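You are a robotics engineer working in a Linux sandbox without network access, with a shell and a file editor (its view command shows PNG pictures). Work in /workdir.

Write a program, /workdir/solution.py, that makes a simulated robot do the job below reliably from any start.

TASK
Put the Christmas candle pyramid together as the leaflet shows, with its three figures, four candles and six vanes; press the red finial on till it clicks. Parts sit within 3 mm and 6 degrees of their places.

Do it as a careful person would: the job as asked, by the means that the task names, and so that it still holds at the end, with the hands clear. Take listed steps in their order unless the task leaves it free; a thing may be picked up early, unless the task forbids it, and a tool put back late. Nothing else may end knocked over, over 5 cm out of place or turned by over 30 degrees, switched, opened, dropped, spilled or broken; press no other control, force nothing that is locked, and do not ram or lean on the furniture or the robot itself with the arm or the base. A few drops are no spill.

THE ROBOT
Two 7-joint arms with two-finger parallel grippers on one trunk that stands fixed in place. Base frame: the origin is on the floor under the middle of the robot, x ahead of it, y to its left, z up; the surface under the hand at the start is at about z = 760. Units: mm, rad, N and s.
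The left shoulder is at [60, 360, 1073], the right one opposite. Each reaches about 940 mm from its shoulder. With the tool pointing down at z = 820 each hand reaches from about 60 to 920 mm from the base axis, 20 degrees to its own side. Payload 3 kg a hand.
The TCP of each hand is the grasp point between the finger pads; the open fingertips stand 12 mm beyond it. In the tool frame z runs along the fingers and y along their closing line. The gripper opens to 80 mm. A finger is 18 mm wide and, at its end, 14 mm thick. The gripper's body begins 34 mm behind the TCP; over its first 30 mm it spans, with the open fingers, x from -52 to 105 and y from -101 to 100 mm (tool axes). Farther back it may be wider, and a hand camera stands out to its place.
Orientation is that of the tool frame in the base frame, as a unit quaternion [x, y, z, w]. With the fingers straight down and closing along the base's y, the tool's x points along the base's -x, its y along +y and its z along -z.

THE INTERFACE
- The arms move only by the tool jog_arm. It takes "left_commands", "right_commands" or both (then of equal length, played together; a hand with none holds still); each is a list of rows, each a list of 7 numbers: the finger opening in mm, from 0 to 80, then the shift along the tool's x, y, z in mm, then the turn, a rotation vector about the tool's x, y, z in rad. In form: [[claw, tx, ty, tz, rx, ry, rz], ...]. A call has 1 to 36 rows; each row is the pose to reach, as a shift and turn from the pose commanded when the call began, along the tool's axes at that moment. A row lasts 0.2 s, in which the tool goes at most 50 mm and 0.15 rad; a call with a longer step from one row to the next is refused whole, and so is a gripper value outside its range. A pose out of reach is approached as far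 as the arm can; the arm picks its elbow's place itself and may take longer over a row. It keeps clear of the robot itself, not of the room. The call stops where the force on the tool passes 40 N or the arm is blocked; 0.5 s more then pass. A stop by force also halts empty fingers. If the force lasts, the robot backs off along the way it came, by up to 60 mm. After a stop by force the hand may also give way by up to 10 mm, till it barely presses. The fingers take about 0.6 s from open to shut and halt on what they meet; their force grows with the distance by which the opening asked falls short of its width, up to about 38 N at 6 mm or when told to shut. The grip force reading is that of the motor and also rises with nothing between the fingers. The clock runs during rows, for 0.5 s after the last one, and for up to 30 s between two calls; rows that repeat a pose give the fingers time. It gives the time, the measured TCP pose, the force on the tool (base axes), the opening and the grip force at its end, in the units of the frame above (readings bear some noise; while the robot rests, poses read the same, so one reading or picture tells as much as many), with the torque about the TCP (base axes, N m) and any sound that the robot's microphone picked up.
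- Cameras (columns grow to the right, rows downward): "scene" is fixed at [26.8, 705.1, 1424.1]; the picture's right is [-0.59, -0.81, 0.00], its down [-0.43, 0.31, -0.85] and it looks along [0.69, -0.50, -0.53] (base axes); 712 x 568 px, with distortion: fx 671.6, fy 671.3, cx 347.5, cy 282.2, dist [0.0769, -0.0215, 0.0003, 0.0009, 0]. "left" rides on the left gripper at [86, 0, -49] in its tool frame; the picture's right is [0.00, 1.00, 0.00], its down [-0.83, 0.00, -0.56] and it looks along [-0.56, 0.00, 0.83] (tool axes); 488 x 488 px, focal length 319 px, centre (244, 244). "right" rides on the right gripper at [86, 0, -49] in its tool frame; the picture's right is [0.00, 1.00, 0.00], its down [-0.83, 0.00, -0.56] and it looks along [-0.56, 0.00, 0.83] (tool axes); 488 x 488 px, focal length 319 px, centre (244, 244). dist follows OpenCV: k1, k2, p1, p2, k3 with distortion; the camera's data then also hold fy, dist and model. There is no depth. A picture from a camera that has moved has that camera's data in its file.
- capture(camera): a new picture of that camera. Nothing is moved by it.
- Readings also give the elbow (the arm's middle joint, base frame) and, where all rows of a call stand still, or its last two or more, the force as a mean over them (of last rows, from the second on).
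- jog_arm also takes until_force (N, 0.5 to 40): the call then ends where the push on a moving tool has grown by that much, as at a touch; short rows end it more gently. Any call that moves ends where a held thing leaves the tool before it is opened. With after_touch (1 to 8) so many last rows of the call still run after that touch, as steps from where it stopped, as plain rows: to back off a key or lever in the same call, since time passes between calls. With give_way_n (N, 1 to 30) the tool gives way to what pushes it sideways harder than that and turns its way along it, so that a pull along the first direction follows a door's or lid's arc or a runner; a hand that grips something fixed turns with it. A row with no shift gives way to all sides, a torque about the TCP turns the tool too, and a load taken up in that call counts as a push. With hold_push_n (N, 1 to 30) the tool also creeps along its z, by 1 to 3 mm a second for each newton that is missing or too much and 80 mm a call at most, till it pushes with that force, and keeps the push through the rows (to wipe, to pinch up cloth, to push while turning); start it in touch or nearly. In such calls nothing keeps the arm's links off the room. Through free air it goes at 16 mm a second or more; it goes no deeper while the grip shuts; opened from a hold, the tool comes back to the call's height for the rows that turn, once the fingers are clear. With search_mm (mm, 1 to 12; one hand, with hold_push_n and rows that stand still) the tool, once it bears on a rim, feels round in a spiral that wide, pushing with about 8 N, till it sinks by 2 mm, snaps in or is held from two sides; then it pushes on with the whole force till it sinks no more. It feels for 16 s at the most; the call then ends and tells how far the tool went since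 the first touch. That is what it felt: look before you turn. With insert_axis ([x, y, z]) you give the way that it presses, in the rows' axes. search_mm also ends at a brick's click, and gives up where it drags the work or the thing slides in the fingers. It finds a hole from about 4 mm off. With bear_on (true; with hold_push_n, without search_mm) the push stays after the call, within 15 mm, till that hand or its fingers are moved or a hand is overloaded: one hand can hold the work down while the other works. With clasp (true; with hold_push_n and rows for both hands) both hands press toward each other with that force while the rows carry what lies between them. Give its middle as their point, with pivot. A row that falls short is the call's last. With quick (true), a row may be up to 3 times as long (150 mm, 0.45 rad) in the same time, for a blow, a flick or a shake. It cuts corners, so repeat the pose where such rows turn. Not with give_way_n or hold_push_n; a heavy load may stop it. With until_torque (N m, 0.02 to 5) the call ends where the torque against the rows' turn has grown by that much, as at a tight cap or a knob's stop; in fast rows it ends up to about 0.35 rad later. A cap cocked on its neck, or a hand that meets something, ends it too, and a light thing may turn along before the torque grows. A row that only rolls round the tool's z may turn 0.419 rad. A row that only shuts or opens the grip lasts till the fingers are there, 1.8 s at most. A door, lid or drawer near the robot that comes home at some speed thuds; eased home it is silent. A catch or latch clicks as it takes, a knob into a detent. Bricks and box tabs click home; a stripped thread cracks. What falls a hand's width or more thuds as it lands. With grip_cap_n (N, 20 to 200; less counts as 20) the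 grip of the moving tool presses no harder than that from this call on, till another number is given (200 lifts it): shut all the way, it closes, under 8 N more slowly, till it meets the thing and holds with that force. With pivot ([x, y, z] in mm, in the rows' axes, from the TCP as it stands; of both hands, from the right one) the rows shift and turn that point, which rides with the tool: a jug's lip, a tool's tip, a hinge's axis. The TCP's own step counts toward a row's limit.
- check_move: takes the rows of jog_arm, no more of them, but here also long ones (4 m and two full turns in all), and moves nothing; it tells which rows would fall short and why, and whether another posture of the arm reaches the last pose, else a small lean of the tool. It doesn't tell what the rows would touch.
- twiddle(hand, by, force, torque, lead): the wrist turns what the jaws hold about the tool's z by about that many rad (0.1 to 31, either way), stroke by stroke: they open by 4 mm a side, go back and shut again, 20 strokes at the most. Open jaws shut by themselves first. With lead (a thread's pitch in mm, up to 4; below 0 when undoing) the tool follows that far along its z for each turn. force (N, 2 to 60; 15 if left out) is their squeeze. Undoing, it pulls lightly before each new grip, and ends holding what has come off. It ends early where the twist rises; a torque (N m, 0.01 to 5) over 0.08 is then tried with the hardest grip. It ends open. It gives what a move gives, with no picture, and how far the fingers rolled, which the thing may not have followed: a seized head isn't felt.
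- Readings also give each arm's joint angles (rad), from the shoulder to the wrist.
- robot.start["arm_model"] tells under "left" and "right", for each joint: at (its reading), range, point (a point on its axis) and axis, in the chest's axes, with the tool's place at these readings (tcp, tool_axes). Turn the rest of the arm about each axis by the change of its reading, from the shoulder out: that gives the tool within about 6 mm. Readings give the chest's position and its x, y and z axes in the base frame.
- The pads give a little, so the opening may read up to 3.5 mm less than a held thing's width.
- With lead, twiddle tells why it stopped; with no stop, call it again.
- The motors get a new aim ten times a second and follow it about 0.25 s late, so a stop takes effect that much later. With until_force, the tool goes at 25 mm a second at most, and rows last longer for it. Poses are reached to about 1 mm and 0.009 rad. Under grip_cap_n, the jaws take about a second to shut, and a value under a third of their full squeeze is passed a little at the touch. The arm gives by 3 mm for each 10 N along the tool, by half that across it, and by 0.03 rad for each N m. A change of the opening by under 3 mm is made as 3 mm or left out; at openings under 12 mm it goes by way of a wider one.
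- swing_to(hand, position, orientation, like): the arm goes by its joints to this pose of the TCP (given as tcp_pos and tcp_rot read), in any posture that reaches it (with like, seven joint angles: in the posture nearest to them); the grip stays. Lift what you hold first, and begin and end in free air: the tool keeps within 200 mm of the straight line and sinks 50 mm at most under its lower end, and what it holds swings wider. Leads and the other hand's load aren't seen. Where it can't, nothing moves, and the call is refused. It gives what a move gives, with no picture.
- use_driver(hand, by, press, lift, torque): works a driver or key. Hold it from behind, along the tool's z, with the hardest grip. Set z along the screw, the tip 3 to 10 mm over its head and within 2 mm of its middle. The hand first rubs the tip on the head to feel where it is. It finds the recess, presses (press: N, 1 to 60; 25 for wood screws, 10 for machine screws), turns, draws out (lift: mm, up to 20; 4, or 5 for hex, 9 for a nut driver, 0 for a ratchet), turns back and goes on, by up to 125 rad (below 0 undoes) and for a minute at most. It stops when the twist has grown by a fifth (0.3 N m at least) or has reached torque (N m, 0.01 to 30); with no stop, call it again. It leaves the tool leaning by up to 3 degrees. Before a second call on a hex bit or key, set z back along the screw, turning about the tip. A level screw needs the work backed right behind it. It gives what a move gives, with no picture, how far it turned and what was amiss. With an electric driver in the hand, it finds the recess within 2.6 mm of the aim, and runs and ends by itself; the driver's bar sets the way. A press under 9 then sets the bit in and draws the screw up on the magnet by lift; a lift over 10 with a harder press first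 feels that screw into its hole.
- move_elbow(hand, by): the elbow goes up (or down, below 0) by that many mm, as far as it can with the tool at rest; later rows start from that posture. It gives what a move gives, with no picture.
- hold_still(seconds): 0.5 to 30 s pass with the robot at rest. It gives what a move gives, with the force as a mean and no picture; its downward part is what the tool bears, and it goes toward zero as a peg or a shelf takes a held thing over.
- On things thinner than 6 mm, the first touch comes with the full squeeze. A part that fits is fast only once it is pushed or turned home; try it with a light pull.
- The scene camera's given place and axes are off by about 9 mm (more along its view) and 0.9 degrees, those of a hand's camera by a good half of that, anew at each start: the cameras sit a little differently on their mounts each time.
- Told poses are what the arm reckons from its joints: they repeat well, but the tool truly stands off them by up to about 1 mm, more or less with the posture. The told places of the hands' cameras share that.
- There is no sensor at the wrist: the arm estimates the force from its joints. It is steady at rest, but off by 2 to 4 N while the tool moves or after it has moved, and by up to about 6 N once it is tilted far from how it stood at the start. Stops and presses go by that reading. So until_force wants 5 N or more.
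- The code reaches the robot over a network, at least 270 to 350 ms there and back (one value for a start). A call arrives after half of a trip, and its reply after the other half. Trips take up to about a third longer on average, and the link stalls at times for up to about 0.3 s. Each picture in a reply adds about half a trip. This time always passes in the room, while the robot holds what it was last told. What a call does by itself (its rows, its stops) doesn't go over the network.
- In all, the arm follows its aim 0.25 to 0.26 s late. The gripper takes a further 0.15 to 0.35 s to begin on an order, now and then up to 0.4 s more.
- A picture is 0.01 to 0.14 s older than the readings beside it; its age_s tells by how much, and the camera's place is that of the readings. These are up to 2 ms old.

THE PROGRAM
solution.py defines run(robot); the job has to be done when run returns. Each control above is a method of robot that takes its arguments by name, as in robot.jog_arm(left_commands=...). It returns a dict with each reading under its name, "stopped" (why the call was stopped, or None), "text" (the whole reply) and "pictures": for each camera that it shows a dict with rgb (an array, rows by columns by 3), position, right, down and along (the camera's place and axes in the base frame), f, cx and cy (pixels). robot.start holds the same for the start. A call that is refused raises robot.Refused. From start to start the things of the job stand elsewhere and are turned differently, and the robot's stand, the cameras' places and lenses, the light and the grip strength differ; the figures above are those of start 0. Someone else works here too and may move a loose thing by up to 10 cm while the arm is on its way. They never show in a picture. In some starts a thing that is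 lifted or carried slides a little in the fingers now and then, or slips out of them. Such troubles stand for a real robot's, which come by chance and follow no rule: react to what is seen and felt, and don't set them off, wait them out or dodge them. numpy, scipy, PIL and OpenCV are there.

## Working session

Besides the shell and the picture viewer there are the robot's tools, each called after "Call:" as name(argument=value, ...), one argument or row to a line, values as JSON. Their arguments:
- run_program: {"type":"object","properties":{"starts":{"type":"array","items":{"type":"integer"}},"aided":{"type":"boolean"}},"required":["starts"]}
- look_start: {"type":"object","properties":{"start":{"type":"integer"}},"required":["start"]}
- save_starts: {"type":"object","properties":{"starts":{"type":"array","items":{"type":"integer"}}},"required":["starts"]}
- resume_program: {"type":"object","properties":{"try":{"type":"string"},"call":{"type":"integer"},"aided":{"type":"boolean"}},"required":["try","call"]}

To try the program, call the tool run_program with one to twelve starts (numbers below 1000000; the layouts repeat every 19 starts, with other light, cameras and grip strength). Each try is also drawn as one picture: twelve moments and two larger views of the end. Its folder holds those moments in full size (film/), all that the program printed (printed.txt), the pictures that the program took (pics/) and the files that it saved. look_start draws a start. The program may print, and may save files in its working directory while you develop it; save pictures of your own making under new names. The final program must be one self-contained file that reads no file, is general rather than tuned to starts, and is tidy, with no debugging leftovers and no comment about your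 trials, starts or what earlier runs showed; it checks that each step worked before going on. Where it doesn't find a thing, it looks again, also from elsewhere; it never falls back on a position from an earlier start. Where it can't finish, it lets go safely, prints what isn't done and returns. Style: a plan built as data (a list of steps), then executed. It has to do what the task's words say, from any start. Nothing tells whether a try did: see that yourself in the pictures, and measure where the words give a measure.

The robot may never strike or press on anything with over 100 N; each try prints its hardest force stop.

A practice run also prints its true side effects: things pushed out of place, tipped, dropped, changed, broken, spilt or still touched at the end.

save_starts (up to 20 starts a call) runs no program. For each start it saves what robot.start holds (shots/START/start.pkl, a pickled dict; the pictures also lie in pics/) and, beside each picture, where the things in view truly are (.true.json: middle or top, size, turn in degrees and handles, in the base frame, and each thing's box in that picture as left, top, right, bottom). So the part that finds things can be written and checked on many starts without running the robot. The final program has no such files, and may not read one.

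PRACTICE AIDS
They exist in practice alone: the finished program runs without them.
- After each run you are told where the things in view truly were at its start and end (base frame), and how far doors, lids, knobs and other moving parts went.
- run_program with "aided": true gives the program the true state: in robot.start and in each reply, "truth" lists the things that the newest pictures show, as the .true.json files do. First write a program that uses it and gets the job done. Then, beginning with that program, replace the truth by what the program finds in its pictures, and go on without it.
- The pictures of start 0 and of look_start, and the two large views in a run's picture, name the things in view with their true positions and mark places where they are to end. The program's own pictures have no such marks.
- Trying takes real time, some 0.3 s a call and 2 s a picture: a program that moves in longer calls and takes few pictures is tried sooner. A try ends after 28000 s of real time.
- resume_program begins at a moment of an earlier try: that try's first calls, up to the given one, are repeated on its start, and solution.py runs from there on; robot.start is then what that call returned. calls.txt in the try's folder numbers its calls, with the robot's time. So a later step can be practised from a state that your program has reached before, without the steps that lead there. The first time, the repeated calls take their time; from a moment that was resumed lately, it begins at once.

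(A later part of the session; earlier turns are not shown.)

```bash
cd /workdir; cat src/j_job.py; cat devlib.py
```

```text
# ---------------------------------------------------------------- the job

class Put:
    """Parts of some kind go straight down into the seats of their host, so deep.

    A part has to be lined up within so many mm; mouth is the height over the seat at which it is watched.
    It may end so many mm short and degrees askew, and needs a firm push over the last mm of its snap.
    Before that it may have to pass over guides, each at some height, from as high as rise."""

    def __init__(self, kind, host, seats, depth, within, mouth=None, askew=4.5, snap=0.0, guides=None, rise=None):
        self.kind, self.host, self.seats, self.depth, self.within = kind, host, seats, depth, within
        self.mouth, self.guides, self.rise = mouth or depth + 3, guides or {}, rise or depth + HOVER
        self.askew, self.snap, self.short, self.tries = askew, snap, 2.3, 3
        self.name, self.needed, self.patience = f'put a {kind.name} on the {host.name}', True, 6 + 2 * len(seats)

    def occupants(self, bench):
        """Each seat in the base frame, and the part that is in it or None."""
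        host = bench.all_of(self.host)[0]
        return [(seat, next((thing for thing in riders_of(bench, host) if thing.kind is self.kind and
                             np.linalg.norm(apply(seat, thing.shape.middle) - thing.middle) < 19), None))
                for seat in host.pose @ np.array(self.seats)]

    def free_seats(self, bench):
        return [seat for seat, thing in self.occupants(bench) if not thing]

    def loose(self, bench):
        return [thing for thing in bench.all_of(self.kind) if not thing.parent]

    def fits(self, thing, seat):
        return shortfall(thing, seat) <= self.short + self.depth / 50 and misfit(thing, seat)[1] <= self.askew

    def check(self, bench):
        """A part that seems to sit badly is looked at again; it counts as loose while it does."""
        host = bench.all_of(self.host)[0]
        for k, (seat, thing) in enumerate([] if self.snap else self.occupants(bench)):
            if thing and not self.fits(thing, seat):
                track(look_closer(bench, thing.middle, 30, 170, 3, [thing]), [thing, host])
                seat = host.pose @ self.seats[k]
                if not self.fits(thing, seat):
                    thing.put(None, thing.pose)
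                    raise Trouble('the {} sits {:.1f} mm and {:.0f} degrees off'.format(thing.kind.name, *misfit(thing, seat)))
            for other in [] if thing else self.loose(bench):
                if self.fits(other, seat):
                    seat_in(other, host, seat)

    def choose(self, bench, things, count=0):
        """The best way to a free seat; those that are easy to reach are saved for the awkward parts that come last."""
        seats, middle = self.free_seats(bench), bench.all_of(BASE)[0].middle
        ease = [1.5 + 1.5 * unit((seat[:3, 3] - middle)[:2]) @ (-0.77, 0.64) for seat in seats]
        return choose(bench, things, seats, self.rise, np.subtract(ease, min(ease)), count)

    def turn_host(self, bench, things):
        """Turns the hub if that brings a free seat to where it can be reached; tells whether it did."""
        host = bench.all_of(self.host)[0]
        for degrees in (60, -60, 120, -120, 180) if self.host is HUB and riders_of(bench, host) else ():
            with supposing(host, host.parent, host.pose @ turn('z', degrees)):
                way = self.choose(bench, things)
            if way:
                turn_by(bench, host, np.clip(degrees, -60, 60))
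                return True
        return False

    def fetch(self, bench):
        """Picks up a part; one that sits badly in a seat comes first."""
        things, seats = self.loose(bench), self.free_seats(bench)
        things = [thing for thing in things if any(distance(thing.pose, seat) < 20 for seat in seats)] or things
        way = self.choose(bench, things)
        if way or not self.turn_host(bench, things):
            way = way or self.kind is VANE and self.choose(bench, things, 30000)
            hold = way[1] if way else choose_any(bench, things)
            if not hold:
                search_for(bench, RANDOM.choice(things))
                raise Trouble(f'the {self.kind.name} could not be picked up as it seemed to lie')
            with trying(hold):
                pick(bench, hold)

    def deliver(self, bench, thing):
        """Puts the held part in, or else passes it on or lays it down for a better grip."""
        way, seats = self.choose(bench, [thing]), self.free_seats(bench)
        if way and not way[2]:
            with trying(way[3]):
                return place(bench, way[3], self, bench.all_of(self.host)[0])
        for detour in (choose_relay, choose_detour) if self.kind is VANE else (choose_detour, choose_relay):
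            way = way or detour(bench, thing, seats, self.rise)
        if way:
            with trying(*way[2] or way[3:]):
                hand_over(bench, *way[2]) if way[2] else put_down(bench, way[3])
        elif not self.turn_host(bench, [thing]):
            set_down(bench, thing.parent)
            raise Lost(thing, 'had to be put down, as there was no way on with this grip')

    def advance(self, bench):
        """Does the next thing toward this step; tells whether it is done."""
        self.check(bench)
        if not self.free_seats(bench):
            return True
        held = [arm.held for arm in bench.arms if arm.held]
        self.deliver(bench, held[0]) if held else self.fetch(bench)
        return False


class Turn:
    """The turntable or the hub is turned to stand as the leaflet shows it."""

    def __init__(self, kind):
        self.kind, self.name, self.needed, self.patience = kind, f'turn the {kind.name} as drawn', False, 2

    def advance(self, bench):
        host, base = bench.all_of(self.kind)[0], bench.all_of(BASE)[0]
        degrees = min((yaw_of(inv(host.pose @ spin) @ base.pose) for spin in self.kind.spins), key=abs)
        if abs(degrees) <= 2:
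            return True
        turn_by(bench, host, np.clip(degrees, -60, 60))
        return False


class LookOver:
    """The whole pyramid is looked at from both sides, so that the later steps can put right what has shifted."""

    name, needed, patience = 'look the pyramid over', False, 1

    def advance(self, bench):
        pictures = []
        for arm in bench.arms:
            bench.park(bench.other(arm))
            for height, elevation in ((50, 20), (190, 45)):
                points = square_round(bench.all_of(BASE)[0].middle + height * UP, 60)
                bench.watch(arm, points, 280, [picture.pose for picture in pictures], but=bench.things, elevation=elevation)
                pictures.append(bench.look(arm))
        for host in bench.all_of(TURNTABLE) + bench.all_of(HUB):
            with contextlib.suppress(Lost):
                track(pictures, [host] + riders_of(bench, host), nudges=TWISTS)
        for thing in list(bench.things):
            if thing.parent and thing.kind in (SPRUCE, BEAR, CANDLE, VANE):
                try:
                    track(pictures, [thing])
                except Lost:
                    find_again(bench, thing)
        return True


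FIGURE_SEATS = [recess @ shift(0, 0, -6) @ turn('z', 90) for recess in RECESSES]
PUT_SPRUCES = [Put(SPRUCE, TURNTABLE, [seat], depth=6, within=0.3) for seat in FIGURE_SEATS[1:]]
PUT_BEAR = Put(BEAR, TURNTABLE, FIGURE_SEATS[:1], depth=6, within=0.3, askew=5)
PUT_CANDLES = [Put(CANDLE, BASE, [CUPS[k] @ shift(0, 0, 0.8)], depth=13.2, within=0.6) for k in (0, 3, 2, 1)]
PUT_VANES = Put(VANE, HUB, SLOTS, depth=14.7, within=0.5, mouth=3, askew=7.5)
PLAN = [
    Put(TURNTABLE, BASE, [shift(0, 0, 22) @ turn('z', 120)], depth=0, within=0.5),
    Put(SPINDLE, BASE, [shift(0, 0, 6)], depth=46, within=0.9),
    *PUT_SPRUCES,
    Turn(TURNTABLE),
    PUT_BEAR,
    *[Put(PILLAR, BASE, [seat @ shift(0, 0, -11)], depth=11, within=0.6) for seat in PILLAR_HOLES],
    Put(BEAM, BASE, [shift(0, 0, 148)], depth=11, within=0.3, guides={SPINDLE: 30}, rise=70),
    *PUT_CANDLES,
    Put(HUB, SPINDLE, [shift(0, 0, 172.4)], depth=35.6, within=0.45),
    PUT_VANES,
    Put(FINIAL, SPINDLE, [shift(0, 0, 199)], depth=9, within=0.35, snap=2),
    LookOver(),
    *PUT_SPRUCES, PUT_BEAR, *PUT_CANDLES, PUT_VANES,
    Turn(HUB),
    Turn(TURNTABLE),
]


def set_down(bench, arm):
    """Lays down what a hand holds: as planned if there is a way, and else as it hangs, till it touches."""
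    thing = arm.held
    for way in itertools.islice(ways_down(bench, thing), 4):
        if not way[2]:
            with contextlib.suppress(Trouble):
                return put_down(bench, way[3])
    if arm.held:
        bench.clear_off(arm)
        hangs = [turn('z', yaw) @ pose for pose in (pose_of(arm.pose[:3, :3], (0, 0, 0)), DOWN) for yaw in (0, 45, -45, 90, -90)]
        tools = np.array([shift(*spot[:2, 3], TABLE + 130) @ hang for spot in free_spots(bench, thing, thing.kind.lays[0])[:40]
                          for hang in hangs if hang[2, 2] < -0.7]).reshape(-1, 4, 4)
        space, load, others = bench.space(arm), bench.load(arm), Space(bench.bodies()[1:])
        joints, costs = postures(arm.side, tools)
        for k in np.argsort(costs + np.arange(len(costs)) / 40)[:150]:
            if (costs[k] < np.inf and space.lets_pass(arm.side, joints[k], arm.width, load)
                    and others.hand_gap(shift(0, 0, -100) @ tools[k], arm.width + 25, True) > 0
                    and route(space, arm.side, arm.joints, joints[k], arm.width, load, MARGIN - 6)):
                bench.travel(arm, tools[k], joints[k])
                break
        above = arm.pose
        arm.go((shift(0, 0, TABLE + 5 - above[2, 3]) @ above, 4), until_force=6)
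        arm.held = None
        thing.put(None, thing.pose)
        arm.go((above, 10), opening=min(80.0, arm.width + 25))


def find_in_hand(bench, arm):
    """Looks from all sides at a thing that has moved in the fingers; tells whether it was made out."""
    bench.clear_off(arm)
    swings = [turn('y', angle) @ slide for angle in (0, 50, -50, 90, -90) for slide in SLIDES[:2] + SLIDES[4:6]]
    with contextlib.suppress(Trouble):
        pictures = bench.look_round(bench.other(arm), square_round(arm.pose[:3, 3], 25), 170, 2, [arm.held], 20)
        track(pictures + [bench.look(arm)], [arm.held], bench.arms, SLIDES + swings)
        return True
    return False


def search_for(bench, thing):
    """Searches all round the place where a thing was last seen, with the hands high enough to pass over it."""
    middle, slack, place_in_list = thing.middle, thing.slack if thing.kind is BASE else LOOSE, bench.things.index(thing)
    thing.put(None, thing.pose)
    bench.things.remove(thing)
    try:
        for arm in bench.arms:
            with contextlib.suppress(Trouble):
                bench.clear_off(arm) if arm.held else bench.park(arm)
        bench.fixed.append(STREWN)
        pictures = look_closer(bench, np.r_[middle[:2], TABLE + 20], 100, 280, 3)
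        (found,) = seek(bench, pictures, thing.kind, 1, middle[:2] - 140, middle[:2] + 140, thing.kind is not BASE)
        bench.things.remove(found)
        thing.put(None, found.pose, slack=slack)
    finally:
        bench.things.insert(place_in_list, thing)
        bench.fixed = [shape for shape in bench.fixed if shape is not STREWN]
        colour_maps.cache_clear()


def find_again(bench, thing):
    """Looks for a thing in the hand that held it, else where it was last seen, and else all round that place."""
    arm = thing.parent if thing.parent in bench.arms else None
    if arm and arm.width > 0.7:
        if find_in_hand(bench, arm):
            return
        set_down(bench, arm)
    elif arm:
        arm.held = None
    else:
        before = thing.pose
        with contextlib.suppress(Lost):
            track(look_closer(bench, thing.middle, thing.shape.radius, max(170, 2 * thing.shape.radius), but=[thing]), [thing])
            thing.plainness *= 0.85 if apart(thing.kind, before, thing.pose) < 4 else 1
            return
    search_for(bench, thing)


def carry_out(bench, step):
    """Works at a step till it is done; what is lost on the way is searched for."""
    troubles, lost = 0, None
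    for _ in range(12 * step.patience):
        try:
            if lost:
                find_again(bench, lost)
            lost = None
            if step.advance(bench):
                return
        except Trouble as trouble:
            print(f'{step.name}: {trouble}')
            troubles += 4 if lost else 1
            lost = trouble.thing if isinstance(trouble, Lost) else lost
            if troubles > step.patience:
                break
    raise Trouble(f'it could not {step.name}')


def stand_back(bench):
    for arm in bench.arms:
        with contextlib.suppress(Trouble):
            if arm.held:
                set_down(bench, arm)
        with contextlib.suppress(Trouble):
            bench.park(arm)


def run(robot):
    bench, undone = Bench(robot), list(PLAN)
    try:
        survey(bench)
        for step in PLAN:
            with contextlib.suppress(*[] if step.needed else [Trouble]):
                carry_out(bench, step)
                undone.remove(step)
    except Trouble as trouble:
        print(f'Giving up: {trouble}')
    stand_back(bench)
    print('Not done: ' + '; '.join(step.name for step in undone) if undone else 'The pyramid is put together.')
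from solution import *
import json,glob,sys
def survey_of(run):
    bench,taken=restore(f'runs/{run}/survey.pkl')
    for p in taken: p.rgb=p.rgb.astype('f4')
    return bench,taken
def truth(s):
    d={}
    for f in glob.glob(f'shots/{s%19}/pics/*.true.json'):
        for t in json.load(open(f))['things']: d[(t['name'],tuple(t['centre']))]=t
    return list(d.values())
def wire(shape):
    E=[]
    for s in shape.solids:
        h=ConvexHull(s)
        for i,nb in enumerate(h.neighbors):
            for j in nb:
                if j>i and h.equations[i,:3]@h.equations[j,:3]<.9999:
                    a,b=[v for v in h.simplices[i] if v in h.simplices[j]]; E.append(np.r_[s[a],s[b],h.equations[i,:3],h.equations[j,:3],0])
    return Shape(E)
```

```bash
cd /workdir; cat src/c_parts.py; cat src/b_fit.py
```

```text
# ---------------------------------------------------------------- the kit, each part upright in its own frame

TABLE = 760.0
LOOSE = (2, 2, 0.6, 1.5, 1.5, 3)


class Kind:
    """A sort of thing: its shape, the colours at some of its points, how it can rest, and how it can be gripped.

    likenesses are the turns that leave it looking the same, and spins those that it may have in its seat; heights
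    are those over the table at which it may rest, and lays the ways in which it stays put when it is set down.
    The tool that puts it in should lean no more than lean."""

    def __init__(self, name, shape, marks, rests=(np.eye(4),), spins=(np.eye(4),), grips=(), heights=(0, 10),
                 border=(), likenesses=None, lays=(np.eye(4),), lean=180):
        self.name, self.shape, self.spins, self.grips, self.heights = name, shape, list(spins), list(grips), heights
        self.likenesses, self.round = likenesses or self.spins, len(spins) >= len(ROUND)
        self.marks = [(colour, np.array(points, float).reshape(-1, 3)) for colour, points in marks]
        self.rests, self.lays = ([self.standing(pose) for pose in poses] for poses in (rests, lays))
        self.border, self.lean = border, lean
        self.colours = {colour for colours, _ in marks for colour in colours.split()}

    def standing(self, pose):
        return shift(0, 0, -apply(pose, self.shape._prepare().corners)[:, 2].min()) @ pose

    def tumbles(self):
        """Its rests, and enough other leanings to come near to any in which it may end when it falls."""
        poses, limit = list(self.rests), 9 if len(self.likenesses) > 2 else 19
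        for tilt, spin in itertools.product(range(0, 181, 10), range(0, 360, 10)):
            pose = turn('y', tilt) @ turn('z', spin)
            if (np.array(poses)[:, 2, :3] @ (pose @ np.array(self.likenesses))[:, 2, :3].T).max() < np.cos(np.radians(limit)):
                poses.append(self.standing(pose))
        return poses


class Grip:
    """The tool's pose in a part's frame, the part's width between the pads, and how much the grip is disliked.

    Pads that meet a part askew have to span more than that width; settled is the pose once they have squared it up."""

    def __init__(self, pose, width, cost=0.0, span=None, settled=None):
        self.pose, self.width, self.cost, self.span = pose, width, cost, span or width
        self.settled = pose if settled is None else settled


def pinches(frame, width, tilts, cost=0.0, turns=(0,), offsets=(0,)):
    """Grips that close along the frame's y, with the pads' middle at its origin or short of it by an offset."""
    return [Grip(frame @ turn('z', yaw) @ turn('y', 180 + tilt) @ shift(0, 0, -3.5 - offset), width,
                 cost + abs(tilt) / 60 + offset / 4) for yaw in turns for tilt in tilts for offset in offsets]


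class Thing:
    """A thing of some kind, on its parent (another thing or a hand) or else loose in the room.

    Pictures may correct its pose by its slack, along and about the axes of its pivot. It counts as seen where more
    than its plainness of its edges match. Its misses are the holds with which something has gone wrong."""

    def __init__(self, kind, pose):
        self.kind, self.shape, self.plainness, self.misses = kind, kind.shape._prepare(), 0.47, []
        self.put(None, pose)

    def put(self, parent, pose, pivot=None, slack=LOOSE):
        pivot = shift(*apply(pose, self.shape.middle)) if pivot is None else pivot
        self.parent, self.slack = parent, slack
        self.play, self.rest = Guess(inv(parent.pose) @ pivot if parent else pivot), Guess(inv(pivot) @ pose)

    @property
    def chain(self):
        return (self.parent.chain if self.parent else []) + [self.play, self.rest]

    @property
    def pose(self):
        return chained(self.chain)

    @property
    def middle(self):
        return apply(self.pose, self.shape.middle)


def plate(outline, low, high):
    """A flat piece of which only the upper rim shows well."""
    return Shape([], prism(outline, low, high).solids) + hole(outline, high)


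def mirrored(half):
    return np.array([(x, -y) for x, y in half] + half[::-1], float)


def ring_of(count, radius, first=0.0, z=0.0):
    return [pose[:3, 3] for pose in around(count, radius, first, z)]


def axis_points(*heights):
    return [(0, 0, z) for z in heights]


UPRIGHT, LYING, UPTURNED = np.eye(4), turn('y', 90), turn('x', 180)
ON_EDGE = [turn('y', -8) @ turn('x', roll) for roll in (90, -90)]
ROUND = around(36, 0)
SLIGHT, STEEP = range(-40, 41, 10), range(-90, 91, 10)

CUPS = around(4, 93.5, 45, 19)
PILLAR_HOLES = around(2, 78, 0, 18)
RECESSES = around(3, 40, -90, 11)
SLOTS = around(6, 30, 0, 17)
BLADE, FLAT = shift(0, 0, 11.6) @ turn('x', 30), turn('x', 90) @ turn('y', 90)
FOOT = lathe([(13, 0), (13, 8)], 24)
PILLAR_HALF = [(3.8, 0), (5, 1.2), (5, 11), (10, 11), (10, 22), (6.6, 27), (7.8, 36), (7.8, 62), (7, 72)]
BEAR_SIDE = np.array([(-13.2, 8), (-7.5, 8), (-6.3, 15), (2.3, 15), (3.2, 8), (8.3, 8), (9, 19.5), (16.5, 21.3),
                      (17.5, 23.5), (11.5, 31), (3.8, 32), (-10.5, 31), (-15, 27), (-15.8, 18.5)])
BEAR_BODY = Shape(prism(BEAR_SIDE, -6, 6).edges, [prism(BEAR_SIDE[piece], -6, 6).solids[0] for piece in (
    [0, 1, 2, 13], [3, 4, 5, 6], [2, 3, 6, 9, 10, 11, 12, 13], [6, 7, 8, 9])])
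BOARD = turn('y', 27.8)

MAT = Kind('mat', plate(rectangle(269.6, 319.8, 16.2), 0, 10),
           [('grey', at_height(np.vstack([rectangle(250, 300), rectangle(258, 120), rectangle(100, 308)]), 10))],
           spins=around(2, 0), heights=(0,))
LEAFLET = Kind('leaflet', box(0, 3, -210.5, 210.5, 0, 297).at(BOARD),
               [('grey white', apply(BOARD, [(0, y, 7) for y in (0, -205, -100, 100, 205)]
                                    + [(0, y, z) for y in (-206, 206) for z in (50, 100)]))], heights=(0,),
               border=[(-6, y, 0) for y in (-150, -75, 0, 75, 150)] + [(2, y, 5) for y in (-222, 222)])
PIN_RACK = Kind('pin rack', prism(rectangle(30.3, 304), 0, 13.5),
                [('pale', [(x, y, 13.5) for x in (-11, 11) for y in range(-148, 149, 37)])],
                spins=around(2, 0), heights=(10,))
VANE_RACK = Kind('vane rack', prism(rectangle(28, 301), 0, 15.5),
                 [('brown', [(x, y, 15.5) for x in (-10, 10) for y in (-146, -102, -51, 0, 51, 102, 146)])],
                 spins=around(2, 0), heights=(10,))
BASE = Kind('base', plate(circle(115, 96), 0, 18) + hole(circle(5.3), 0).copies(PILLAR_HOLES)
            + lathe([(16.1, 18), (16.1, 22), (7.3, 22), (6.3, 21), (6.3, 18)])
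            + lathe([(16.9, -1), (16.9, 0), (10.5, 0), (10.5, 14), (8.6, 14), (7.4, 12.8), (7.4, 0)]).copies(CUPS),
            [('brass', ring_of(4, 11, 0, 21)), ('brass', ring_of(4, 105, 45, 21) + ring_of(4, 82, 45, 21)),
             ('dark', ring_of(2, 78, 0, 18))], spins=around(2, 0), heights=(0,))
TURNTABLE = Kind('turntable', lathe([(60.1, 0), (60.1, 11)], 64) + hole(circle(13.45), 0).copies(RECESSES)
                 + lathe([(11.5, 11), (11.5, 30), (7.4, 30), (6.4, 29), (6.4, 11)]) + hole(circle(6.4), 0, -1),
                 [('dark', axis_points(29)), ('white', ring_of(12, 56, 0, 11))], likenesses=around(3, 0),
                 grips=pinches(shift(0, 0, 22), 23, SLIGHT, turns=range(0, 360, 15)))
SPINDLE = Kind('spindle', lathe([(4.8, 0), (6, 1.2), (6, 172), (4, 172), (4, 207), (3, 208)], 24),
               [('brass', axis_points(100, 20, 45, 70, 130, 165, 185, 204))], [UPRIGHT, LYING], ROUND,
               pinches(shift(0, 0, 183), 8, SLIGHT) + pinches(shift(0, 0, 155), 12, STEEP)
               + pinches(shift(0, 0, 100), 12, STEEP, 0.5), lays=[LYING])
SPRUCE = Kind('spruce', FOOT + lathe([(14.1, 13), (9.7, 29), (12.1, 29), (7, 44), (9.1, 44), (0.7, 66)], 24),
              [('green', axis_points(32, 46, 58) + ring_of(4, 9, 0, 19))], [UPRIGHT, turn('y', 92)], ROUND,
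              pinches(shift(0, 0, 32), 23.5, STEEP) + pinches(shift(0, 0, 17.5), 27.5, STEEP, 0.5))
BEAR = Kind('bear', FOOT + BEAR_BODY.at(turn('x', 90)),
            [('brown', [(x, 0, z) for x, z in ((-3, 22), (-10, 26), (6, 26), (14, 24))]),
             ('brown table', [(x, 0, 29) for x in (0, -10, 9)]),
             ('pale', [(x, y, 6) for x in (0, -5, 5) for y in (-10, 10)]),
             ('pale', [(x, y, 6) for x in (0, -5, 5) for y in (-10, 10)])],
            [UPRIGHT, turn('x', 105), turn('x', -105)],
            grips=pinches(shift(-2, 0, 23), 12, STEEP, turns=(0, 180))
            + pinches(shift(0.9, 0, 24), 33.2, range(-60, 61, 10), 1.0, turns=(90, 270))
            + pinches(shift(0, 0, 3) @ turn('z', 90), 26, range(60, 301, 15), 0.5, turns=(0, 180)))
PILLAR = Kind('pillar', lathe(PILLAR_HALF + [(9, 76)] + [(radius, 152 - z) for radius, z in PILLAR_HALF[::-1]], 24),
              [('pale', axis_points(76, 18, 45, 105, 135, 148))], [UPRIGHT, LYING],
              ROUND + [spin @ shift(0, 0, 152) @ UPTURNED for spin in ROUND],
              pinches(shift(0, 0, 135.5), 20, SLIGHT) + pinches(shift(0, 0, 103), 15.5, STEEP),
              heights=(0, 13), lays=[LYING])
BEAM = Kind('beam', prism(rectangle(188.5, 28, 12), 0, 12) + sum(
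    (hole(circle(6.6), z, facing) + hole(circle(5.4), z, facing).copies(around(2, 78))
     for z, facing in ((12, 1), (0, -1))), Shape()),
    [('dark', [(x, 0, 12) for x in (0, -78, 78)]),
     ('brown', [(x, y, 12) for x in (-88, -55, -20, 20, 55, 88) for y in (-8, 8)])],
    spins=around(2, 0) + [spin @ shift(0, 0, 12) @ UPTURNED for spin in around(2, 0)], heights=(0, 5, 10),
    grips=sum((pinches(shift(x, 0, 11), 28, SLIGHT, abs(x) / 50) for x in range(-60, 61, 15)), []))
CANDLE = Kind('candle', lathe([(7, 0), (7, 68), (2, 75)], 24) + Shape([], box(-1, 1, -1, 1, 75, 83).solids),
              [('red', axis_points(40, 17, 28, 55, 70))], [UPRIGHT, LYING], ROUND,
              pinches(shift(0, 0, 58), 14, STEEP, offsets=(0, 4)) + pinches(shift(0, 0, 34), 14, STEEP, 0.5)
              + pinches(shift(0, 0, 64), 14, (-80, 80), 1.0, turns=(0, 2.5, 5, 7.5), offsets=(5.3,)),
              lays=[UPRIGHT, LYING])
HUB = Kind('hub', lathe([(42.1, 0), (42.1, 17)], 48) + lathe([(10, 17), (10, 26)]) + hole(circle(4.2), 26)
           + hole(circle(4.2), 0, -1) + hole(rectangle(12.4, 6.5), 0).copies(SLOTS),
           [('dark', ring_of(6, 30, 0, 17)), ('brown', ring_of(6, 37, 30, 17) + ring_of(6, 18, 0, 17))],
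           spins=around(6, 0), heights=(0, 5, 10),
           grips=pinches(shift(0, 0, 28), 20, SLIGHT, turns=range(0, 60, 15))
           + pinches(shift(30, 0, 8.5) @ FLAT, 17, (-30, 0, 30), 2.0, turns=(0, 180)))
VANE = Kind('vane', box(-7.7, 10.8, -5.95, 5.95, 0, 18.1) + box(-5.85, 5.85, -2.9, 2.9, -14.7, 0)
            + prism(mirrored([(10.8, 5.5), (63.5, 18.4), (69.5, 18.15), (74.5, 14.4), (78.4, 9.5), (81.4, 3)]),
                    -0.95, 0.95).at(BLADE),
            [('pale', [(1.5, 0, 12), (-5, 0, 15), (-4, 0, 3), (0, 0, -11)]),
             ('pale', apply(BLADE, [(25, 0, 0), (45, -9, 0), (45, 9, 0), (65, -13, 0), (65, 13, 0), (77, 0, 0)]))],
            [UPRIGHT] + ON_EDGE + [turn('x', 160), turn('x', -30)],
            grips=pinches(shift(0.5, 0, 11.5), 11.9, STEEP, turns=(0, 180))
            + pinches(shift(5, 0, 12), 11.9, SLIGHT, 0.3, (0, 180))
            + sum((pinches(shift(0, 0, 1.7) @ turn('x', roll), 32.8, range(-50, 51, 10), turns=(0, 180),
                           offsets=(3.5, 5.5)) for roll in (90, -90)), [])
            + pinches(BLADE @ shift(1.55, 0, 11), 18.5, (-8, 0, 8), 3.0, (90, 270))
            + pinches(BLADE @ shift(48) @ FLAT, 1.9, (0,), turns=(0, 180))
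            + pinches(BLADE @ shift(58) @ FLAT, 1.9, range(-120, 121, 15), 0.5, (0, 180)), lays=ON_EDGE)
FINIAL = Kind('finial', lathe([(9.45, 0), (9.45, 20), (4.5, 28), (1, 36)], 24) + hole(circle(4), 0, -1),
              [('red', axis_points(12, 22, 30) + ring_of(4, 6, 0, 4))],
              [LYING, turn('y', 60), turn('y', 112), UPRIGHT], ROUND,
              pinches(shift(0, 0, 18), 18.9, range(-20, 21, 10), -0.8, offsets=(3.5,))
              + pinches(shift(0, 0, 18), 18.9, (30, 40, 50, 60, -30, -40, -50, -60), offsets=(0, 3.5))
              + sum((pinches(shift(0, 0, z) @ turn('y', side), 18.9, range(-50, 51, 10), 0.5, offsets=(1.5,))
                     for z in (-2, 8) for side in (90, -90)), []), lays=[UPRIGHT, LYING], lean=20)
# ---------------------------------------------------------------- matching shapes with pictures

class Guess:
    """A pose that pictures may correct: how far off it may be, along and about its own axes (mm, degrees)."""

    def __init__(self, pose, spread=None):
        self.pose = pose.copy()
        self.trust(spread)

    def trust(self, spread):
        self.prior = self.pose.copy()
        self.spread = None
        if spread is not None:
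            spread = np.repeat(spread, 6 // len(spread)).astype(float)
            self.spread = np.r_[spread[:3], np.radians(spread[3:])]
        return self


def chained(chain):
    pose = np.eye(4)
    for guess in chain:
        pose = pose @ guess.pose
    return pose


class Picture:
    """A hand camera's picture; chain leads from the base frame to the camera.

    hands and covers are what may be in its way, each as a shape and its chain; cast is its colour cast."""

    def __init__(self, data, chain, hands=(), covers=(), cast=(0, 0, 0)):
        self.rgb = cv2.GaussianBlur(np.asarray(data['rgb'], np.float32), (0, 0), 0.6)
        self.focal, self.centre = data['f'], np.array([data['cx'], data['cy']]) - 0.5
        self.size = np.array(self.rgb.shape[1::-1])
        self.chain, self.hands, self.covers, self.cast = list(chain), list(hands), list(covers), cast

    @property
    def pose(self):
        return chained(self.chain)

    def pixels(self, seen):
        """Where points, given in the camera's frame, show."""
        return self.centre + self.focal * seen[..., :2] / np.maximum(seen[..., 2:], 1)

    def project(self, points):
        return self.pixels(apply(inv(self.pose), points))

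    def on_level(self, pixels, z):
        pixels, pose = np.atleast_2d(pixels), self.pose
        rays = np.c_[(pixels - self.centre) / self.focal, np.ones(len(pixels))] @ pose[:3, :3].T
        return pose[:3, 3] + rays * (z - pose[2, 3]) / np.minimum(rays[:, 2:], -1e-3)

    def inside(self, pixels, margin=3):
        return ((pixels > margin) & (pixels < self.size - 1 - margin)).all(-1)

    def shows(self, point, within=np.inf):
        seen = apply(inv(self.pose), point)
        return 20 < seen[2] < within and self.inside(self.pixels(seen), 30)

    def sample(self, pixels, layer=None):
        pixels = np.asarray(pixels, np.float32)
        return cv2.remap(self.rgb if layer is None else layer, pixels[..., 0], pixels[..., 1], cv2.INTER_LINEAR,
                         borderMode=cv2.BORDER_REPLICATE)

    def covered(self, points, but=None):
        hidden, eye = np.zeros(len(points), bool), self.pose[:3, 3]
        for shape, chain in self.hands + self.covers:
            if chain[-1] is not but:
                back = inv(chained(chain))
                hidden |= shape.hides(apply(back, eye), apply(back, points), 0.7)
        return hidden


def visible_edges(picture, shape, chain, most=400):
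    """Points along the edges that show: in the shape's frame, as pixels, and the edges' normals in the picture."""
    placed = chained(chain)
    view = inv(picture.pose) @ placed
    eye, e = inv(view)[:3, 3], shape.edges
    sight = unit(eye - (e[:, :3] + e[:, 3:6]) / 2)
    facing_a, facing_b = (sight * e[:, 6:9]).sum(1), (sight * e[:, 9:12]).sum(1)
    e = e[((facing_a > 0) != (facing_b > 0)) | ((e[:, 12] > 0) & (np.minimum(facing_a, facing_b) > 0.1))]
    start, end = apply(view, e[:, :3]), apply(view, e[:, 3:6])
    run = picture.pixels(end) - picture.pixels(start)
    lengths = np.minimum(np.linalg.norm(run, axis=1), 600) * (np.minimum(start[:, 2], end[:, 2]) > 20)
    total = np.cumsum(np.r_[0, lengths])
    marks = np.arange(0.5, total[-1], max(2.0, total[-1] / most))
    which = np.searchsorted(total, marks, side='right') - 1
    points = e[which, :3] + ((marks - total[which]) / lengths[which])[:, None] * (e[which, 3:6] - e[which, :3])
    pixels = picture.pixels(apply(view, points))
    normals = unit(run[which] @ [[0, 1.0], [-1.0, 0]])
    shows = picture.inside(pixels)
    if shape.solids:
        shows[shows] = ~shape.hides(eye, points[shows], -0.15)
    shows[shows] = ~picture.covered(apply(placed, points[shows]), chain[-1])
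    return points[shows], pixels[shows], normals[shows]


def edge_offsets(picture, pixels, normals, reach):
    """How far along each normal the likeliest edge lies, and how clear it is (0 to 1)."""
    steps = np.arange(-np.ceil(reach) - 1.5, np.ceil(reach) + 1.6, 0.5)
    lines = pixels[:, None] + steps[:, None] * normals[:, None]
    along = (normals @ [[0, 1.0], [-1.0, 0]])[:, None]
    colours = (picture.sample(lines - along) + picture.sample(lines) + picture.sample(lines + along)) / 3
    slope = np.linalg.norm(colours[:, 2:] - colours[:, :-2], axis=2)
    before, here, after = slope[:, :-2], slope[:, 1:-1], slope[:, 2:]
    offsets = steps[2:-2] + 0.25 * (before - after) / np.minimum(before - 2 * here + after, -1e-6)
    contrast = here / (60 + colours[:, 2:-2].mean(2))
    clear = np.where((here > before) & (here >= after), contrast ** 2 / (contrast ** 2 + 0.06 ** 2), 0)
    best = np.argmax(np.minimum(contrast, 0.5) ** 0.3 * clear * np.exp(-(steps[2:-2] / reach) ** 2), axis=1)
    rows = np.arange(len(pixels))
    return np.clip(offsets[rows, best], -reach - 1, reach + 1), clear[rows, best]


def rates(picture, chain, points, normals, columns):
    """How the edge points move along their normals with each guess that is free."""
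    camera, world = picture.pose, apply(chained(chain), points)
    seen = apply(inv(camera), world)
    pull = np.c_[normals, -(normals * seen[:, :2]).sum(1) / seen[:, 2]] * picture.focal / seen[:, 2:]
    pull = pull @ camera[:3, :3].T
    table = np.zeros((len(points), 6 * len(columns)))
    for sign, links in ((1, chain), (-1, picture.chain)):
        pose = np.eye(4)
        for guess in links:
            pose = pose @ guess.pose
            if guess in columns:
                local = pull @ pose[:3, :3]
                table[:, columns[guess]:columns[guess] + 6] += sign * np.c_[
                    local, np.cross(apply(inv(pose), world), local)]
    return table


def fit(sightings, reaches=(4, 3, 2, 1.5, 1.5), most=400):
    """Corrects all free guesses till the shapes' edges lie on those in the pictures.

    A sighting is (picture, shape, chain). Gives the share of each one's edges that match, and their counts."""
    free = list({guess: 0 for picture, _, chain in sightings for guess in picture.chain + list(chain)
                 if guess.spread is not None})
    columns = {guess: 6 * k for k, guess in enumerate(free)}
    stiffness = np.concatenate([guess.spread for guess in free] + [[]]) ** -2.0
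    shares, counts = np.zeros(len(sightings)), np.zeros(len(sightings))
    for reach in reaches:
        tables, offsets, clears, owners = [], [], [], []
        for k, (picture, shape, chain) in enumerate(sightings):
            points, pixels, normals = visible_edges(picture, shape, chain, most)
            counts[k] = len(points)
            if len(points):
                offset, clear = edge_offsets(picture, pixels, normals, reach)
                tables.append(rates(picture, chain, points, normals, columns))
                offsets.append(offset), clears.append(clear), owners.append(np.full(len(points), k))
        if not tables:
            break
        table, offset, clear, owner = map(np.concatenate, (tables, offsets, clears, owners))
        strayed = np.concatenate([to_vector(inv(guess.prior) @ guess.pose) for guess in free] + [[]])
        step, miss = np.zeros(len(strayed)), offset
        for width in (reach, reach / 2, reach / 3, reach / 4) if free else ():
            weight = 2.0 * clear / (1 + (miss / width) ** 2) ** 2 / max(1.0, reach / 2) ** 2
            step = np.linalg.solve(table.T @ (table * weight[:, None]) + np.diag(stiffness),
                                   table.T @ (weight * offset) - stiffness * strayed)
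            miss = offset - table @ step
        for guess, column in columns.items():
            guess.pose = guess.pose @ from_vector(step[column:column + 6])
        shares = np.bincount(owner, clear * np.exp(-(miss / 0.9) ** 2), len(sightings)) / np.maximum(counts, 1)
    return shares, counts
```

```bash
cd /workdir; cat src/f_room.py; ls runs; df -h . | tail -1; free -m
```

```text
# ---------------------------------------------------------------- getting about without touching anything

MARGIN = 22.0
RANDOM = np.random.default_rng(0)
TABLE_TOP = box(530, 1500, -900, 900, TABLE - 60, TABLE)
BEYOND = box(1040, 1500, -900, 900, TABLE, TABLE + 320)
UNSEEN = box(530, 1500, -900, 900, TABLE, TABLE + 100) + box(810, 1500, -900, 900, TABLE, TABLE + 230)
STREWN = box(530, 1500, -900, 900, TABLE, TABLE + 70)
VIEW_GRID = np.array(list(itertools.product(range(0, 360, 15), (10, 22, 34, 46, 58, 72), (135, 160, 190, 230, 280, 350, 450),
                                            (0, -35, 35, -75, 75, -125, 125, 180))), float)
VIEWS = np.array([turn('z', azimuth) @ turn('y', -elevation) @ shift(span) @ turn('y', -90) @ turn('z', roll - 90)
                  for azimuth, elevation, span, roll in VIEW_GRID])


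@functools.lru_cache(maxsize=None)
def ball(radius):
    rings = [at_height(circle(radius * np.cos(angle), 10), radius * np.sin(angle)) for angle in np.linspace(-1.3, 1.3, 6)]
    return Shape([], [np.vstack(rings)])


def arm_bodies(side, joints, tool, opening):
    """An arm as shapes and their poses."""
    _, centres, radii = links(side, joints)
    return [(hand_shape(round(opening)), tool)] + [(ball(radius), shift(*centre)) for centre, radius in zip(centres, radii)]


class Space:
    """Bodies to keep clear of, each a shape and its pose."""

    def __init__(self, bodies):
        self.bodies = [(shape._prepare(), pose) for shape, pose in bodies]
        poses = np.array([pose for _, pose in self.bodies])
        middles = np.einsum('bij,bj->bi', poses[:, :3], [np.r_[shape.middle, 1] for shape, _ in self.bodies])
        halves = np.einsum('bij,bj->bi', np.abs(poses[:, :3, :3]), [shape.high - shape.middle for shape, _ in self.bodies])
        self.low, self.high, self.backs = middles - halves, middles + halves, np.linalg.inv(poses)

    def gap(self, points, keep=0.0, reach=MARGIN + 8):
        """The least room between the bodies and balls of radius keep round the points, up to the reach."""
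        bound = reach + np.max(keep)
        near = ((self.low < points.max(0) + bound) & (self.high > points.min(0) - bound)).all(1)
        return min([reach] + [(self.bodies[k][0].gap(apply(self.backs[k], points), bound) - keep).min()
                              for k in np.flatnonzero(near)])

    def screen(self, tools, opening, margin):
        """A first, rough check of many tool poses at once: which may keep the margin?"""
        if len(tools) > 10000:
            return np.concatenate([self.screen(half, opening, margin) for half in np.array_split(tools, 2)])
        probes = np.vstack([KNUCKLES] + [(0, side * (opening / 2 + 8), 10) for side in (-1, 1) if opening])
        points = (tools[:, :3] @ np.c_[probes, np.ones(len(probes))].T).transpose(1, 0, 2)
        lows, highs, passed = points.min(2).T - margin, points.max(2).T + margin, np.ones(len(tools), bool)
        for (shape, _), back, low, high in zip(self.bodies, self.backs, self.low, self.high):
            near = passed & ((low < highs) & (high > lows)).all(1)
            gaps = shape.gap(apply(back, points[:, near].reshape(3, -1).T), margin)
            passed[near] = gaps.reshape(-1, len(probes)).min(1) >= margin
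        return passed

    def hand_gap(self, tool, opening, coarse=False, reach=MARGIN + 8):
        points, keep = hand_points(round(opening), coarse)
        return self.gap(apply(tool, points), keep, reach)

    def arm_gap(self, side, joints):
        return self.gap(*links(side, joints)[1:])

    def lets_pass(self, side, joints, opening, load=None, margin=MARGIN):
        """Is the arm in free air, with the points of its load in the tool's frame?"""
        tool, centres, radii = links(side, joints)
        return (self.gap(centres, radii, margin) > margin / 2 and self.hand_gap(tool, opening, True, margin) >= margin
                and (load is None or self.gap(apply(tool, load), 0.0, margin) >= margin))

    def hides(self, eye, points):
        hidden = np.zeros(len(points), bool)
        for (shape, _), back in zip(self.bodies, self.backs):
            hidden |= shape.hides(apply(back, eye), apply(back, points), 0.0)
        return hidden


def way_out(space, side, tool, joints, opening, load=None, least=0.0):
    """The end of a straight way from a tight place into free air, as the tool's pose and the joint angles."""
    back = unit((SHOULDER * mirror(side)[:3] - tool[:3, 3]) * (1, 1, 0))
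    headings = [-tool[:3, 2], UP, unit(UP + back), back, unit(UP - tool[:3, 2])]
    for heading in headings if load is None else [UP] + headings[2:] + headings[:1]:
        gone = 0.0
        while gone < 200:
            pose = shift(*gone * heading) @ tool
            gap = min(space.hand_gap(pose, opening), MARGIN + 8 if load is None else space.gap(apply(pose, load)))
            if gap < 0 < gone:
                break
            if gap > MARGIN + 4 and gone >= least:
                (after,), (cost,) = postures(side, pose, joints)
                if cost == np.inf or np.abs(after - joints).max() > 0.8:
                    break
                if space.lets_pass(side, after, opening, load):
                    return pose, after
            gone += np.clip(gap, 4, 12)
    return None


def stages(side, start, goal, loaded):
    """Cuts a swing into such as the arm does as they are: near the straight line, and with a load turning it little."""
    shares = np.linspace(0, 1, 9)[:, None]
    tools = np.array([links(side, joints)[0] for joints in start + shares * (goal - start)])
    tcps, turning = tools[:, :3, 3], sum(map(angle_between, tools, tools[1:]))
    count = int(max(turning / 30, np.abs(goal - start).max() / 0.9)) + 1 if loaded else 1
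    if (tcps[:, 2].min() < min(tcps[0, 2], tcps[-1, 2]) - 38
            or np.linalg.norm(tcps - tcps[0] - shares * (tcps[-1] - tcps[0]), axis=1).max() > 170):
        count = max(count, 2)
    cuts = np.linspace(start, goal, count + 1)
    return [goal] if count == 1 else [joints for a, b in zip(cuts, cuts[1:]) for joints in stages(side, a, b, loaded)]


def route(space, side, start, goal, opening, load, margin):
    """Joint angles to swing through, in free air all the way; None if there are none. Loads keep low over the table."""

    def free(joints, room):
        x, _, z = links(side, joints)[0][:3, 3]
        return x > 300 and z > TABLE + 15 and space.lets_pass(side, joints, opening, load, room)

    @functools.lru_cache(maxsize=None)
    def clear(a, b):
        count = int(np.abs(nodes[b] - nodes[a]) @ (30, 30, 20, 20, 10, 12, 5)) + 2
        return all(free(nodes[a] + share * (nodes[b] - nodes[a]), margin)
                   for share in sorted(np.linspace(0, 1, count + 1)[1:-1], key=lambda share: (share * 7.3) % 1))

    def shortest():
        queue, reached = [(0.0, 0.0, (0,))], set()
        x, _, z = np.array([links(side, joints)[0][:3, 3] for joints in nodes]).T
        risk = (np.maximum(610 - x, 0) / 30 + np.maximum(z - 930, 0) / 80) * (load is not None) * (np.arange(len(x)) > 1)
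        while queue:
            _, spent, path = heapq.heappop(queue)
            if path[-1] in reached or len(path) > 1 and not clear(*path[-2:]):
                continue
            if path[-1] == 1:
                return [joints for a, b in zip(path, path[1:])
                        for joints in stages(side, nodes[a], nodes[b], load is not None)]
            reached.add(path[-1])
            for k in set(range(len(nodes))) - reached:
                cost = spent + 1 + risk[k] + np.linalg.norm(nodes[k] - nodes[path[-1]])
                heapq.heappush(queue, (cost + (k != 1) + np.linalg.norm(nodes[k] - goal), cost, path + (k,)))
        return None

    nodes, offers = [start, goal], []
    moves = np.array([shift(-back, 0, up) for back, up in ((0, 70), (70, 0), (70, 110), (160, 40), (150, 190))])
    for joints in (start, goal, (start + goal) / 2):
        found, costs = postures(side, moves @ links(side, joints)[0], joints)
        offers += list(found[costs < np.inf])
    offers += list(postures(side, [shift(x, y * mirror(side)[1], z) @ DOWN for x, y, z in (
        (560, -380, 1100), (560, -100, 1120), (420, -250, 1050))])[0])
    for _ in range(3):
        nodes += list(itertools.islice((joints for joints in offers if free(joints, MARGIN)), 18))
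        path = shortest()
        if path:
            return path
        pairs, shares = RANDOM.choice(nodes, (2, 200)), RANDOM.uniform(0, 1, (200, 7))
        offers = np.clip(pairs[0] + shares * (pairs[1] - pairs[0]) + RANDOM.normal(0, 0.15, (200, 7)), LOWEST + 0.2, HIGHEST - 0.25)
    return None


class Bench:
    """The two arms and the things that they know of."""

    def __init__(self, robot):
        self.arms = [Arm(robot, 'left'), Arm(robot, 'right')]
        self.things, self.fixed = [], [TABLE_TOP, BEYOND, UNSEEN]

    def other(self, arm):
        return self.arms[arm is self.arms[0]]

    def all_of(self, kind):
        return [thing for thing in self.things if thing.kind is kind]

    def bodies(self, but=()):
        """What stands on the table, as shapes and their poses."""
        return [(shape, np.eye(4)) for shape in self.fixed] + [
            (thing.shape, thing.pose) for thing in self.things if thing.parent not in self.arms and thing not in but]

    def space(self, arm, but=()):
        """All that is in an arm's way, the other arm and its load included."""
        other = self.other(arm)
        load = [(other.held.shape, other.held.pose)] if other.held and other.held not in but else []
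        return Space(self.bodies(but) + load + arm_bodies(other.side, other.joints, other.pose, other.width))

    def load(self, arm):
        return arm.held and apply(inv(arm.pose) @ arm.held.pose, arm.held.shape.skin(6))

    def clear_off(self, arm):
        """Brings a hand that is close to something into free air."""
        space, load = self.space(arm), self.load(arm)
        if not space.lets_pass(arm.side, arm.joints, arm.width, load, MARGIN - 6):
            way = way_out(space, arm.side, arm.pose, arm.joints, arm.width, load)
            arm.line((way[0] if way else shift(*-15 * arm.pose[:3, 2] + 25 * UP) @ arm.pose, 5), until_force=14)

    def park(self, arm):
        tool = shift(500, -440 * mirror(arm.side)[1], 1080) @ DOWN
        if distance(tool, arm.pose) > 20:
            self.travel(arm, tool, postures(arm.side, tool)[0][0], insist=False)

    def travel(self, arm, tool, joints, insist=True):
        """Swings to a pose in free air; if it insists, the other arm makes room where that is needed."""
        self.clear_off(arm)
        space, load = self.space(arm), self.load(arm)
        path = space.lets_pass(arm.side, joints, arm.width, load, MARGIN - 4) and route(
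            space, arm.side, arm.joints, joints, arm.width, load, MARGIN - 6)
        if path:
            for via in path[:-1]:
                arm.swing(via, links(arm.side, via)[0])
            arm.swing(joints, tool)
        elif insist:
            self.park(self.other(arm))
            self.travel(arm, tool, joints, insist=False)
        else:
            raise Trouble(f'the {arm.side} arm has no free way')

    def look(self, arm):
        """Takes a picture and notes what is in it."""
        picture, other = arm.picture(), self.other(arm)
        picture.hands = [(FINGER, each.chain + [Guess(pose)]) for each in self.arms for pose in finger_poses(each.width)]
        picture.hands += [(PALM, arm.chain), (PALM, other.chain), (FITTINGS, other.chain)] + [
            (shape, [Guess(pose)]) for shape, pose in arm_bodies(other.side, other.joints, other.pose, other.width)[1:]
            if picture.inside(picture.project(pose[:3, 3]), -150)]
        picture.covers = [(thing.shape, thing.chain) for thing in self.things]
        return picture

    def watch(self, arm, points, span, earlier=(), keep_off=(), but=(), elevation=45.0):
        """Brings a camera to where it sees the points well, from about so far and from another side than earlier cameras.

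        It stays clear of the bodies in keep_off as well; the things in but don't count as being in its sight's way."""
        points = np.reshape(points, (-1, 3))
        target = points.mean(0)
        cameras = np.r_[[arm.pose @ arm.mount.pose], shift(*target) @ VIEWS]
        rays = cameras[:, :3, 3] - target
        spans, rays = np.linalg.norm(rays, axis=1), unit(rays)
        dislike = (3 * np.abs(np.log(spans / span)) + np.abs(np.degrees(np.arcsin(rays[:, 2])) - elevation) / 40
                   + np.maximum(0, 0.93 + (rays * cameras[:, :3, 2]).sum(1)) * 40
                   + sum(2.5 * (rays @ unit(camera[:3, 3] - target)) ** 4 for camera in earlier))
        space, sight = Space(self.space(arm).bodies + list(keep_off)), Space(
            self.space(arm, but).bodies[len(self.fixed):] + list(keep_off[:1]))
        tools = cameras @ inv(arm.mount.pose)
        order = np.flatnonzero(within_reach(arm.side, tools) & space.screen(tools, arm.width, MARGIN + 3))
        order = order[np.argsort(dislike[order])[:2000]]
        joints, effort = postures(arm.side, tools[order], samples=36)
        joints[order == 0], effort[order == 0] = arm.joints, 0.0

        @functools.lru_cache(maxsize=None)
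        def blindness(k):
            if not space.lets_pass(arm.side, joints[k], arm.width, self.load(arm)):
                return np.inf
            camera, tool = cameras[order[k]], tools[order[k]]
            seen = apply(inv(camera), points)
            return 5 * np.mean(sight.hides(camera[:3, 3], points) | (np.abs(seen[:, :2]).max(1) > 0.72 * seen[:, 2])
                               | hand_shape(round(arm.width)).hides(CAMERA[:3, 3], apply(inv(tool), points), 2))

        for laziness in (0.12, 0.5, 1.5):
            costs, found = dislike[order] + 0.5 * effort + laziness * np.linalg.norm(joints - arm.joints, axis=1), []
            for k in np.argsort(costs)[:400]:
                if costs[k] == np.inf or len(found) > 3 and costs[k] > min(found)[0]:
                    break
                if blindness(k) < np.inf:
                    found.append((costs[k] + blindness(k), k))
            for _, k in sorted(found)[:4]:
                if order[k] == 0:
                    return
                if route(self.space(arm), arm.side, arm.joints, joints[k], arm.width, self.load(arm), MARGIN - 6):
                    return self.travel(arm, tools[order[k]], joints[k], insist=False)
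        raise Trouble(f'the {arm.side} camera finds no place to look from')

    def look_round(self, arm, points, span, count, but=(), elevation=50.0):
        pictures = []
        for _ in range(count):
            self.watch(arm, points, span, [picture.pose for picture in pictures], but=but, elevation=elevation)
            pictures.append(self.look(arm))
        return pictures
002_start1
003_start0
004_start0
005_start0
006_start0
007_start0
008_start0
009_start11
009_start13
009_start15
009_start2
009_start5
009_start6
010_start0
011_start13
012_start23
013_start20
013_start22
013_start25
013_start27
013_start34
013_start37
014_start13
015_start23
016_start23
017_start23
018_start23
019_start23
020_start23
021_start23
022_start38
022_start40
022_start43
022_start45
022_start47
022_start48
022_start49
022_start50
022_start51
022_start52
022_start54
022_start55
023_start57
023_start58
023_start59
023_start60
023_start61
023_start62
023_start63
023_start64
023_start65
023_start66
023_start67
023_start68
024_start60
025_start60
026_start60
027_start69
027_start70
027_start71
027_start72
027_start73
027_start74
027_start75
027_start76
027_start77
027_start78
027_start79
027_start80
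028_start70
029_start0
029_start1
029_start2
030_start70
031_start70
032_start70
033_start70
034_start81
034_start82
034_start83
034_start84
034_start85
034_start86
034_start87
034_start89
034_start91
034_start94
034_start95
034_start97
035_start101
035_start105
035_start106
035_start114
035_start116
035_start88
035_start90
035_start92
035_start93
035_start96
035_start98
035_start99
036_start92
037_start100
037_start102
037_start103
037_start104
037_start107
037_start108
037_start109
037_start110
037_start111
037_start112
037_start113
037_start115
/dev/vda        252G   15G   67G  18% /
               total        used        free      shared  buff/cache   available
Mem:            3984         389        3281          13         571        3594
Swap:              0           0           0
```

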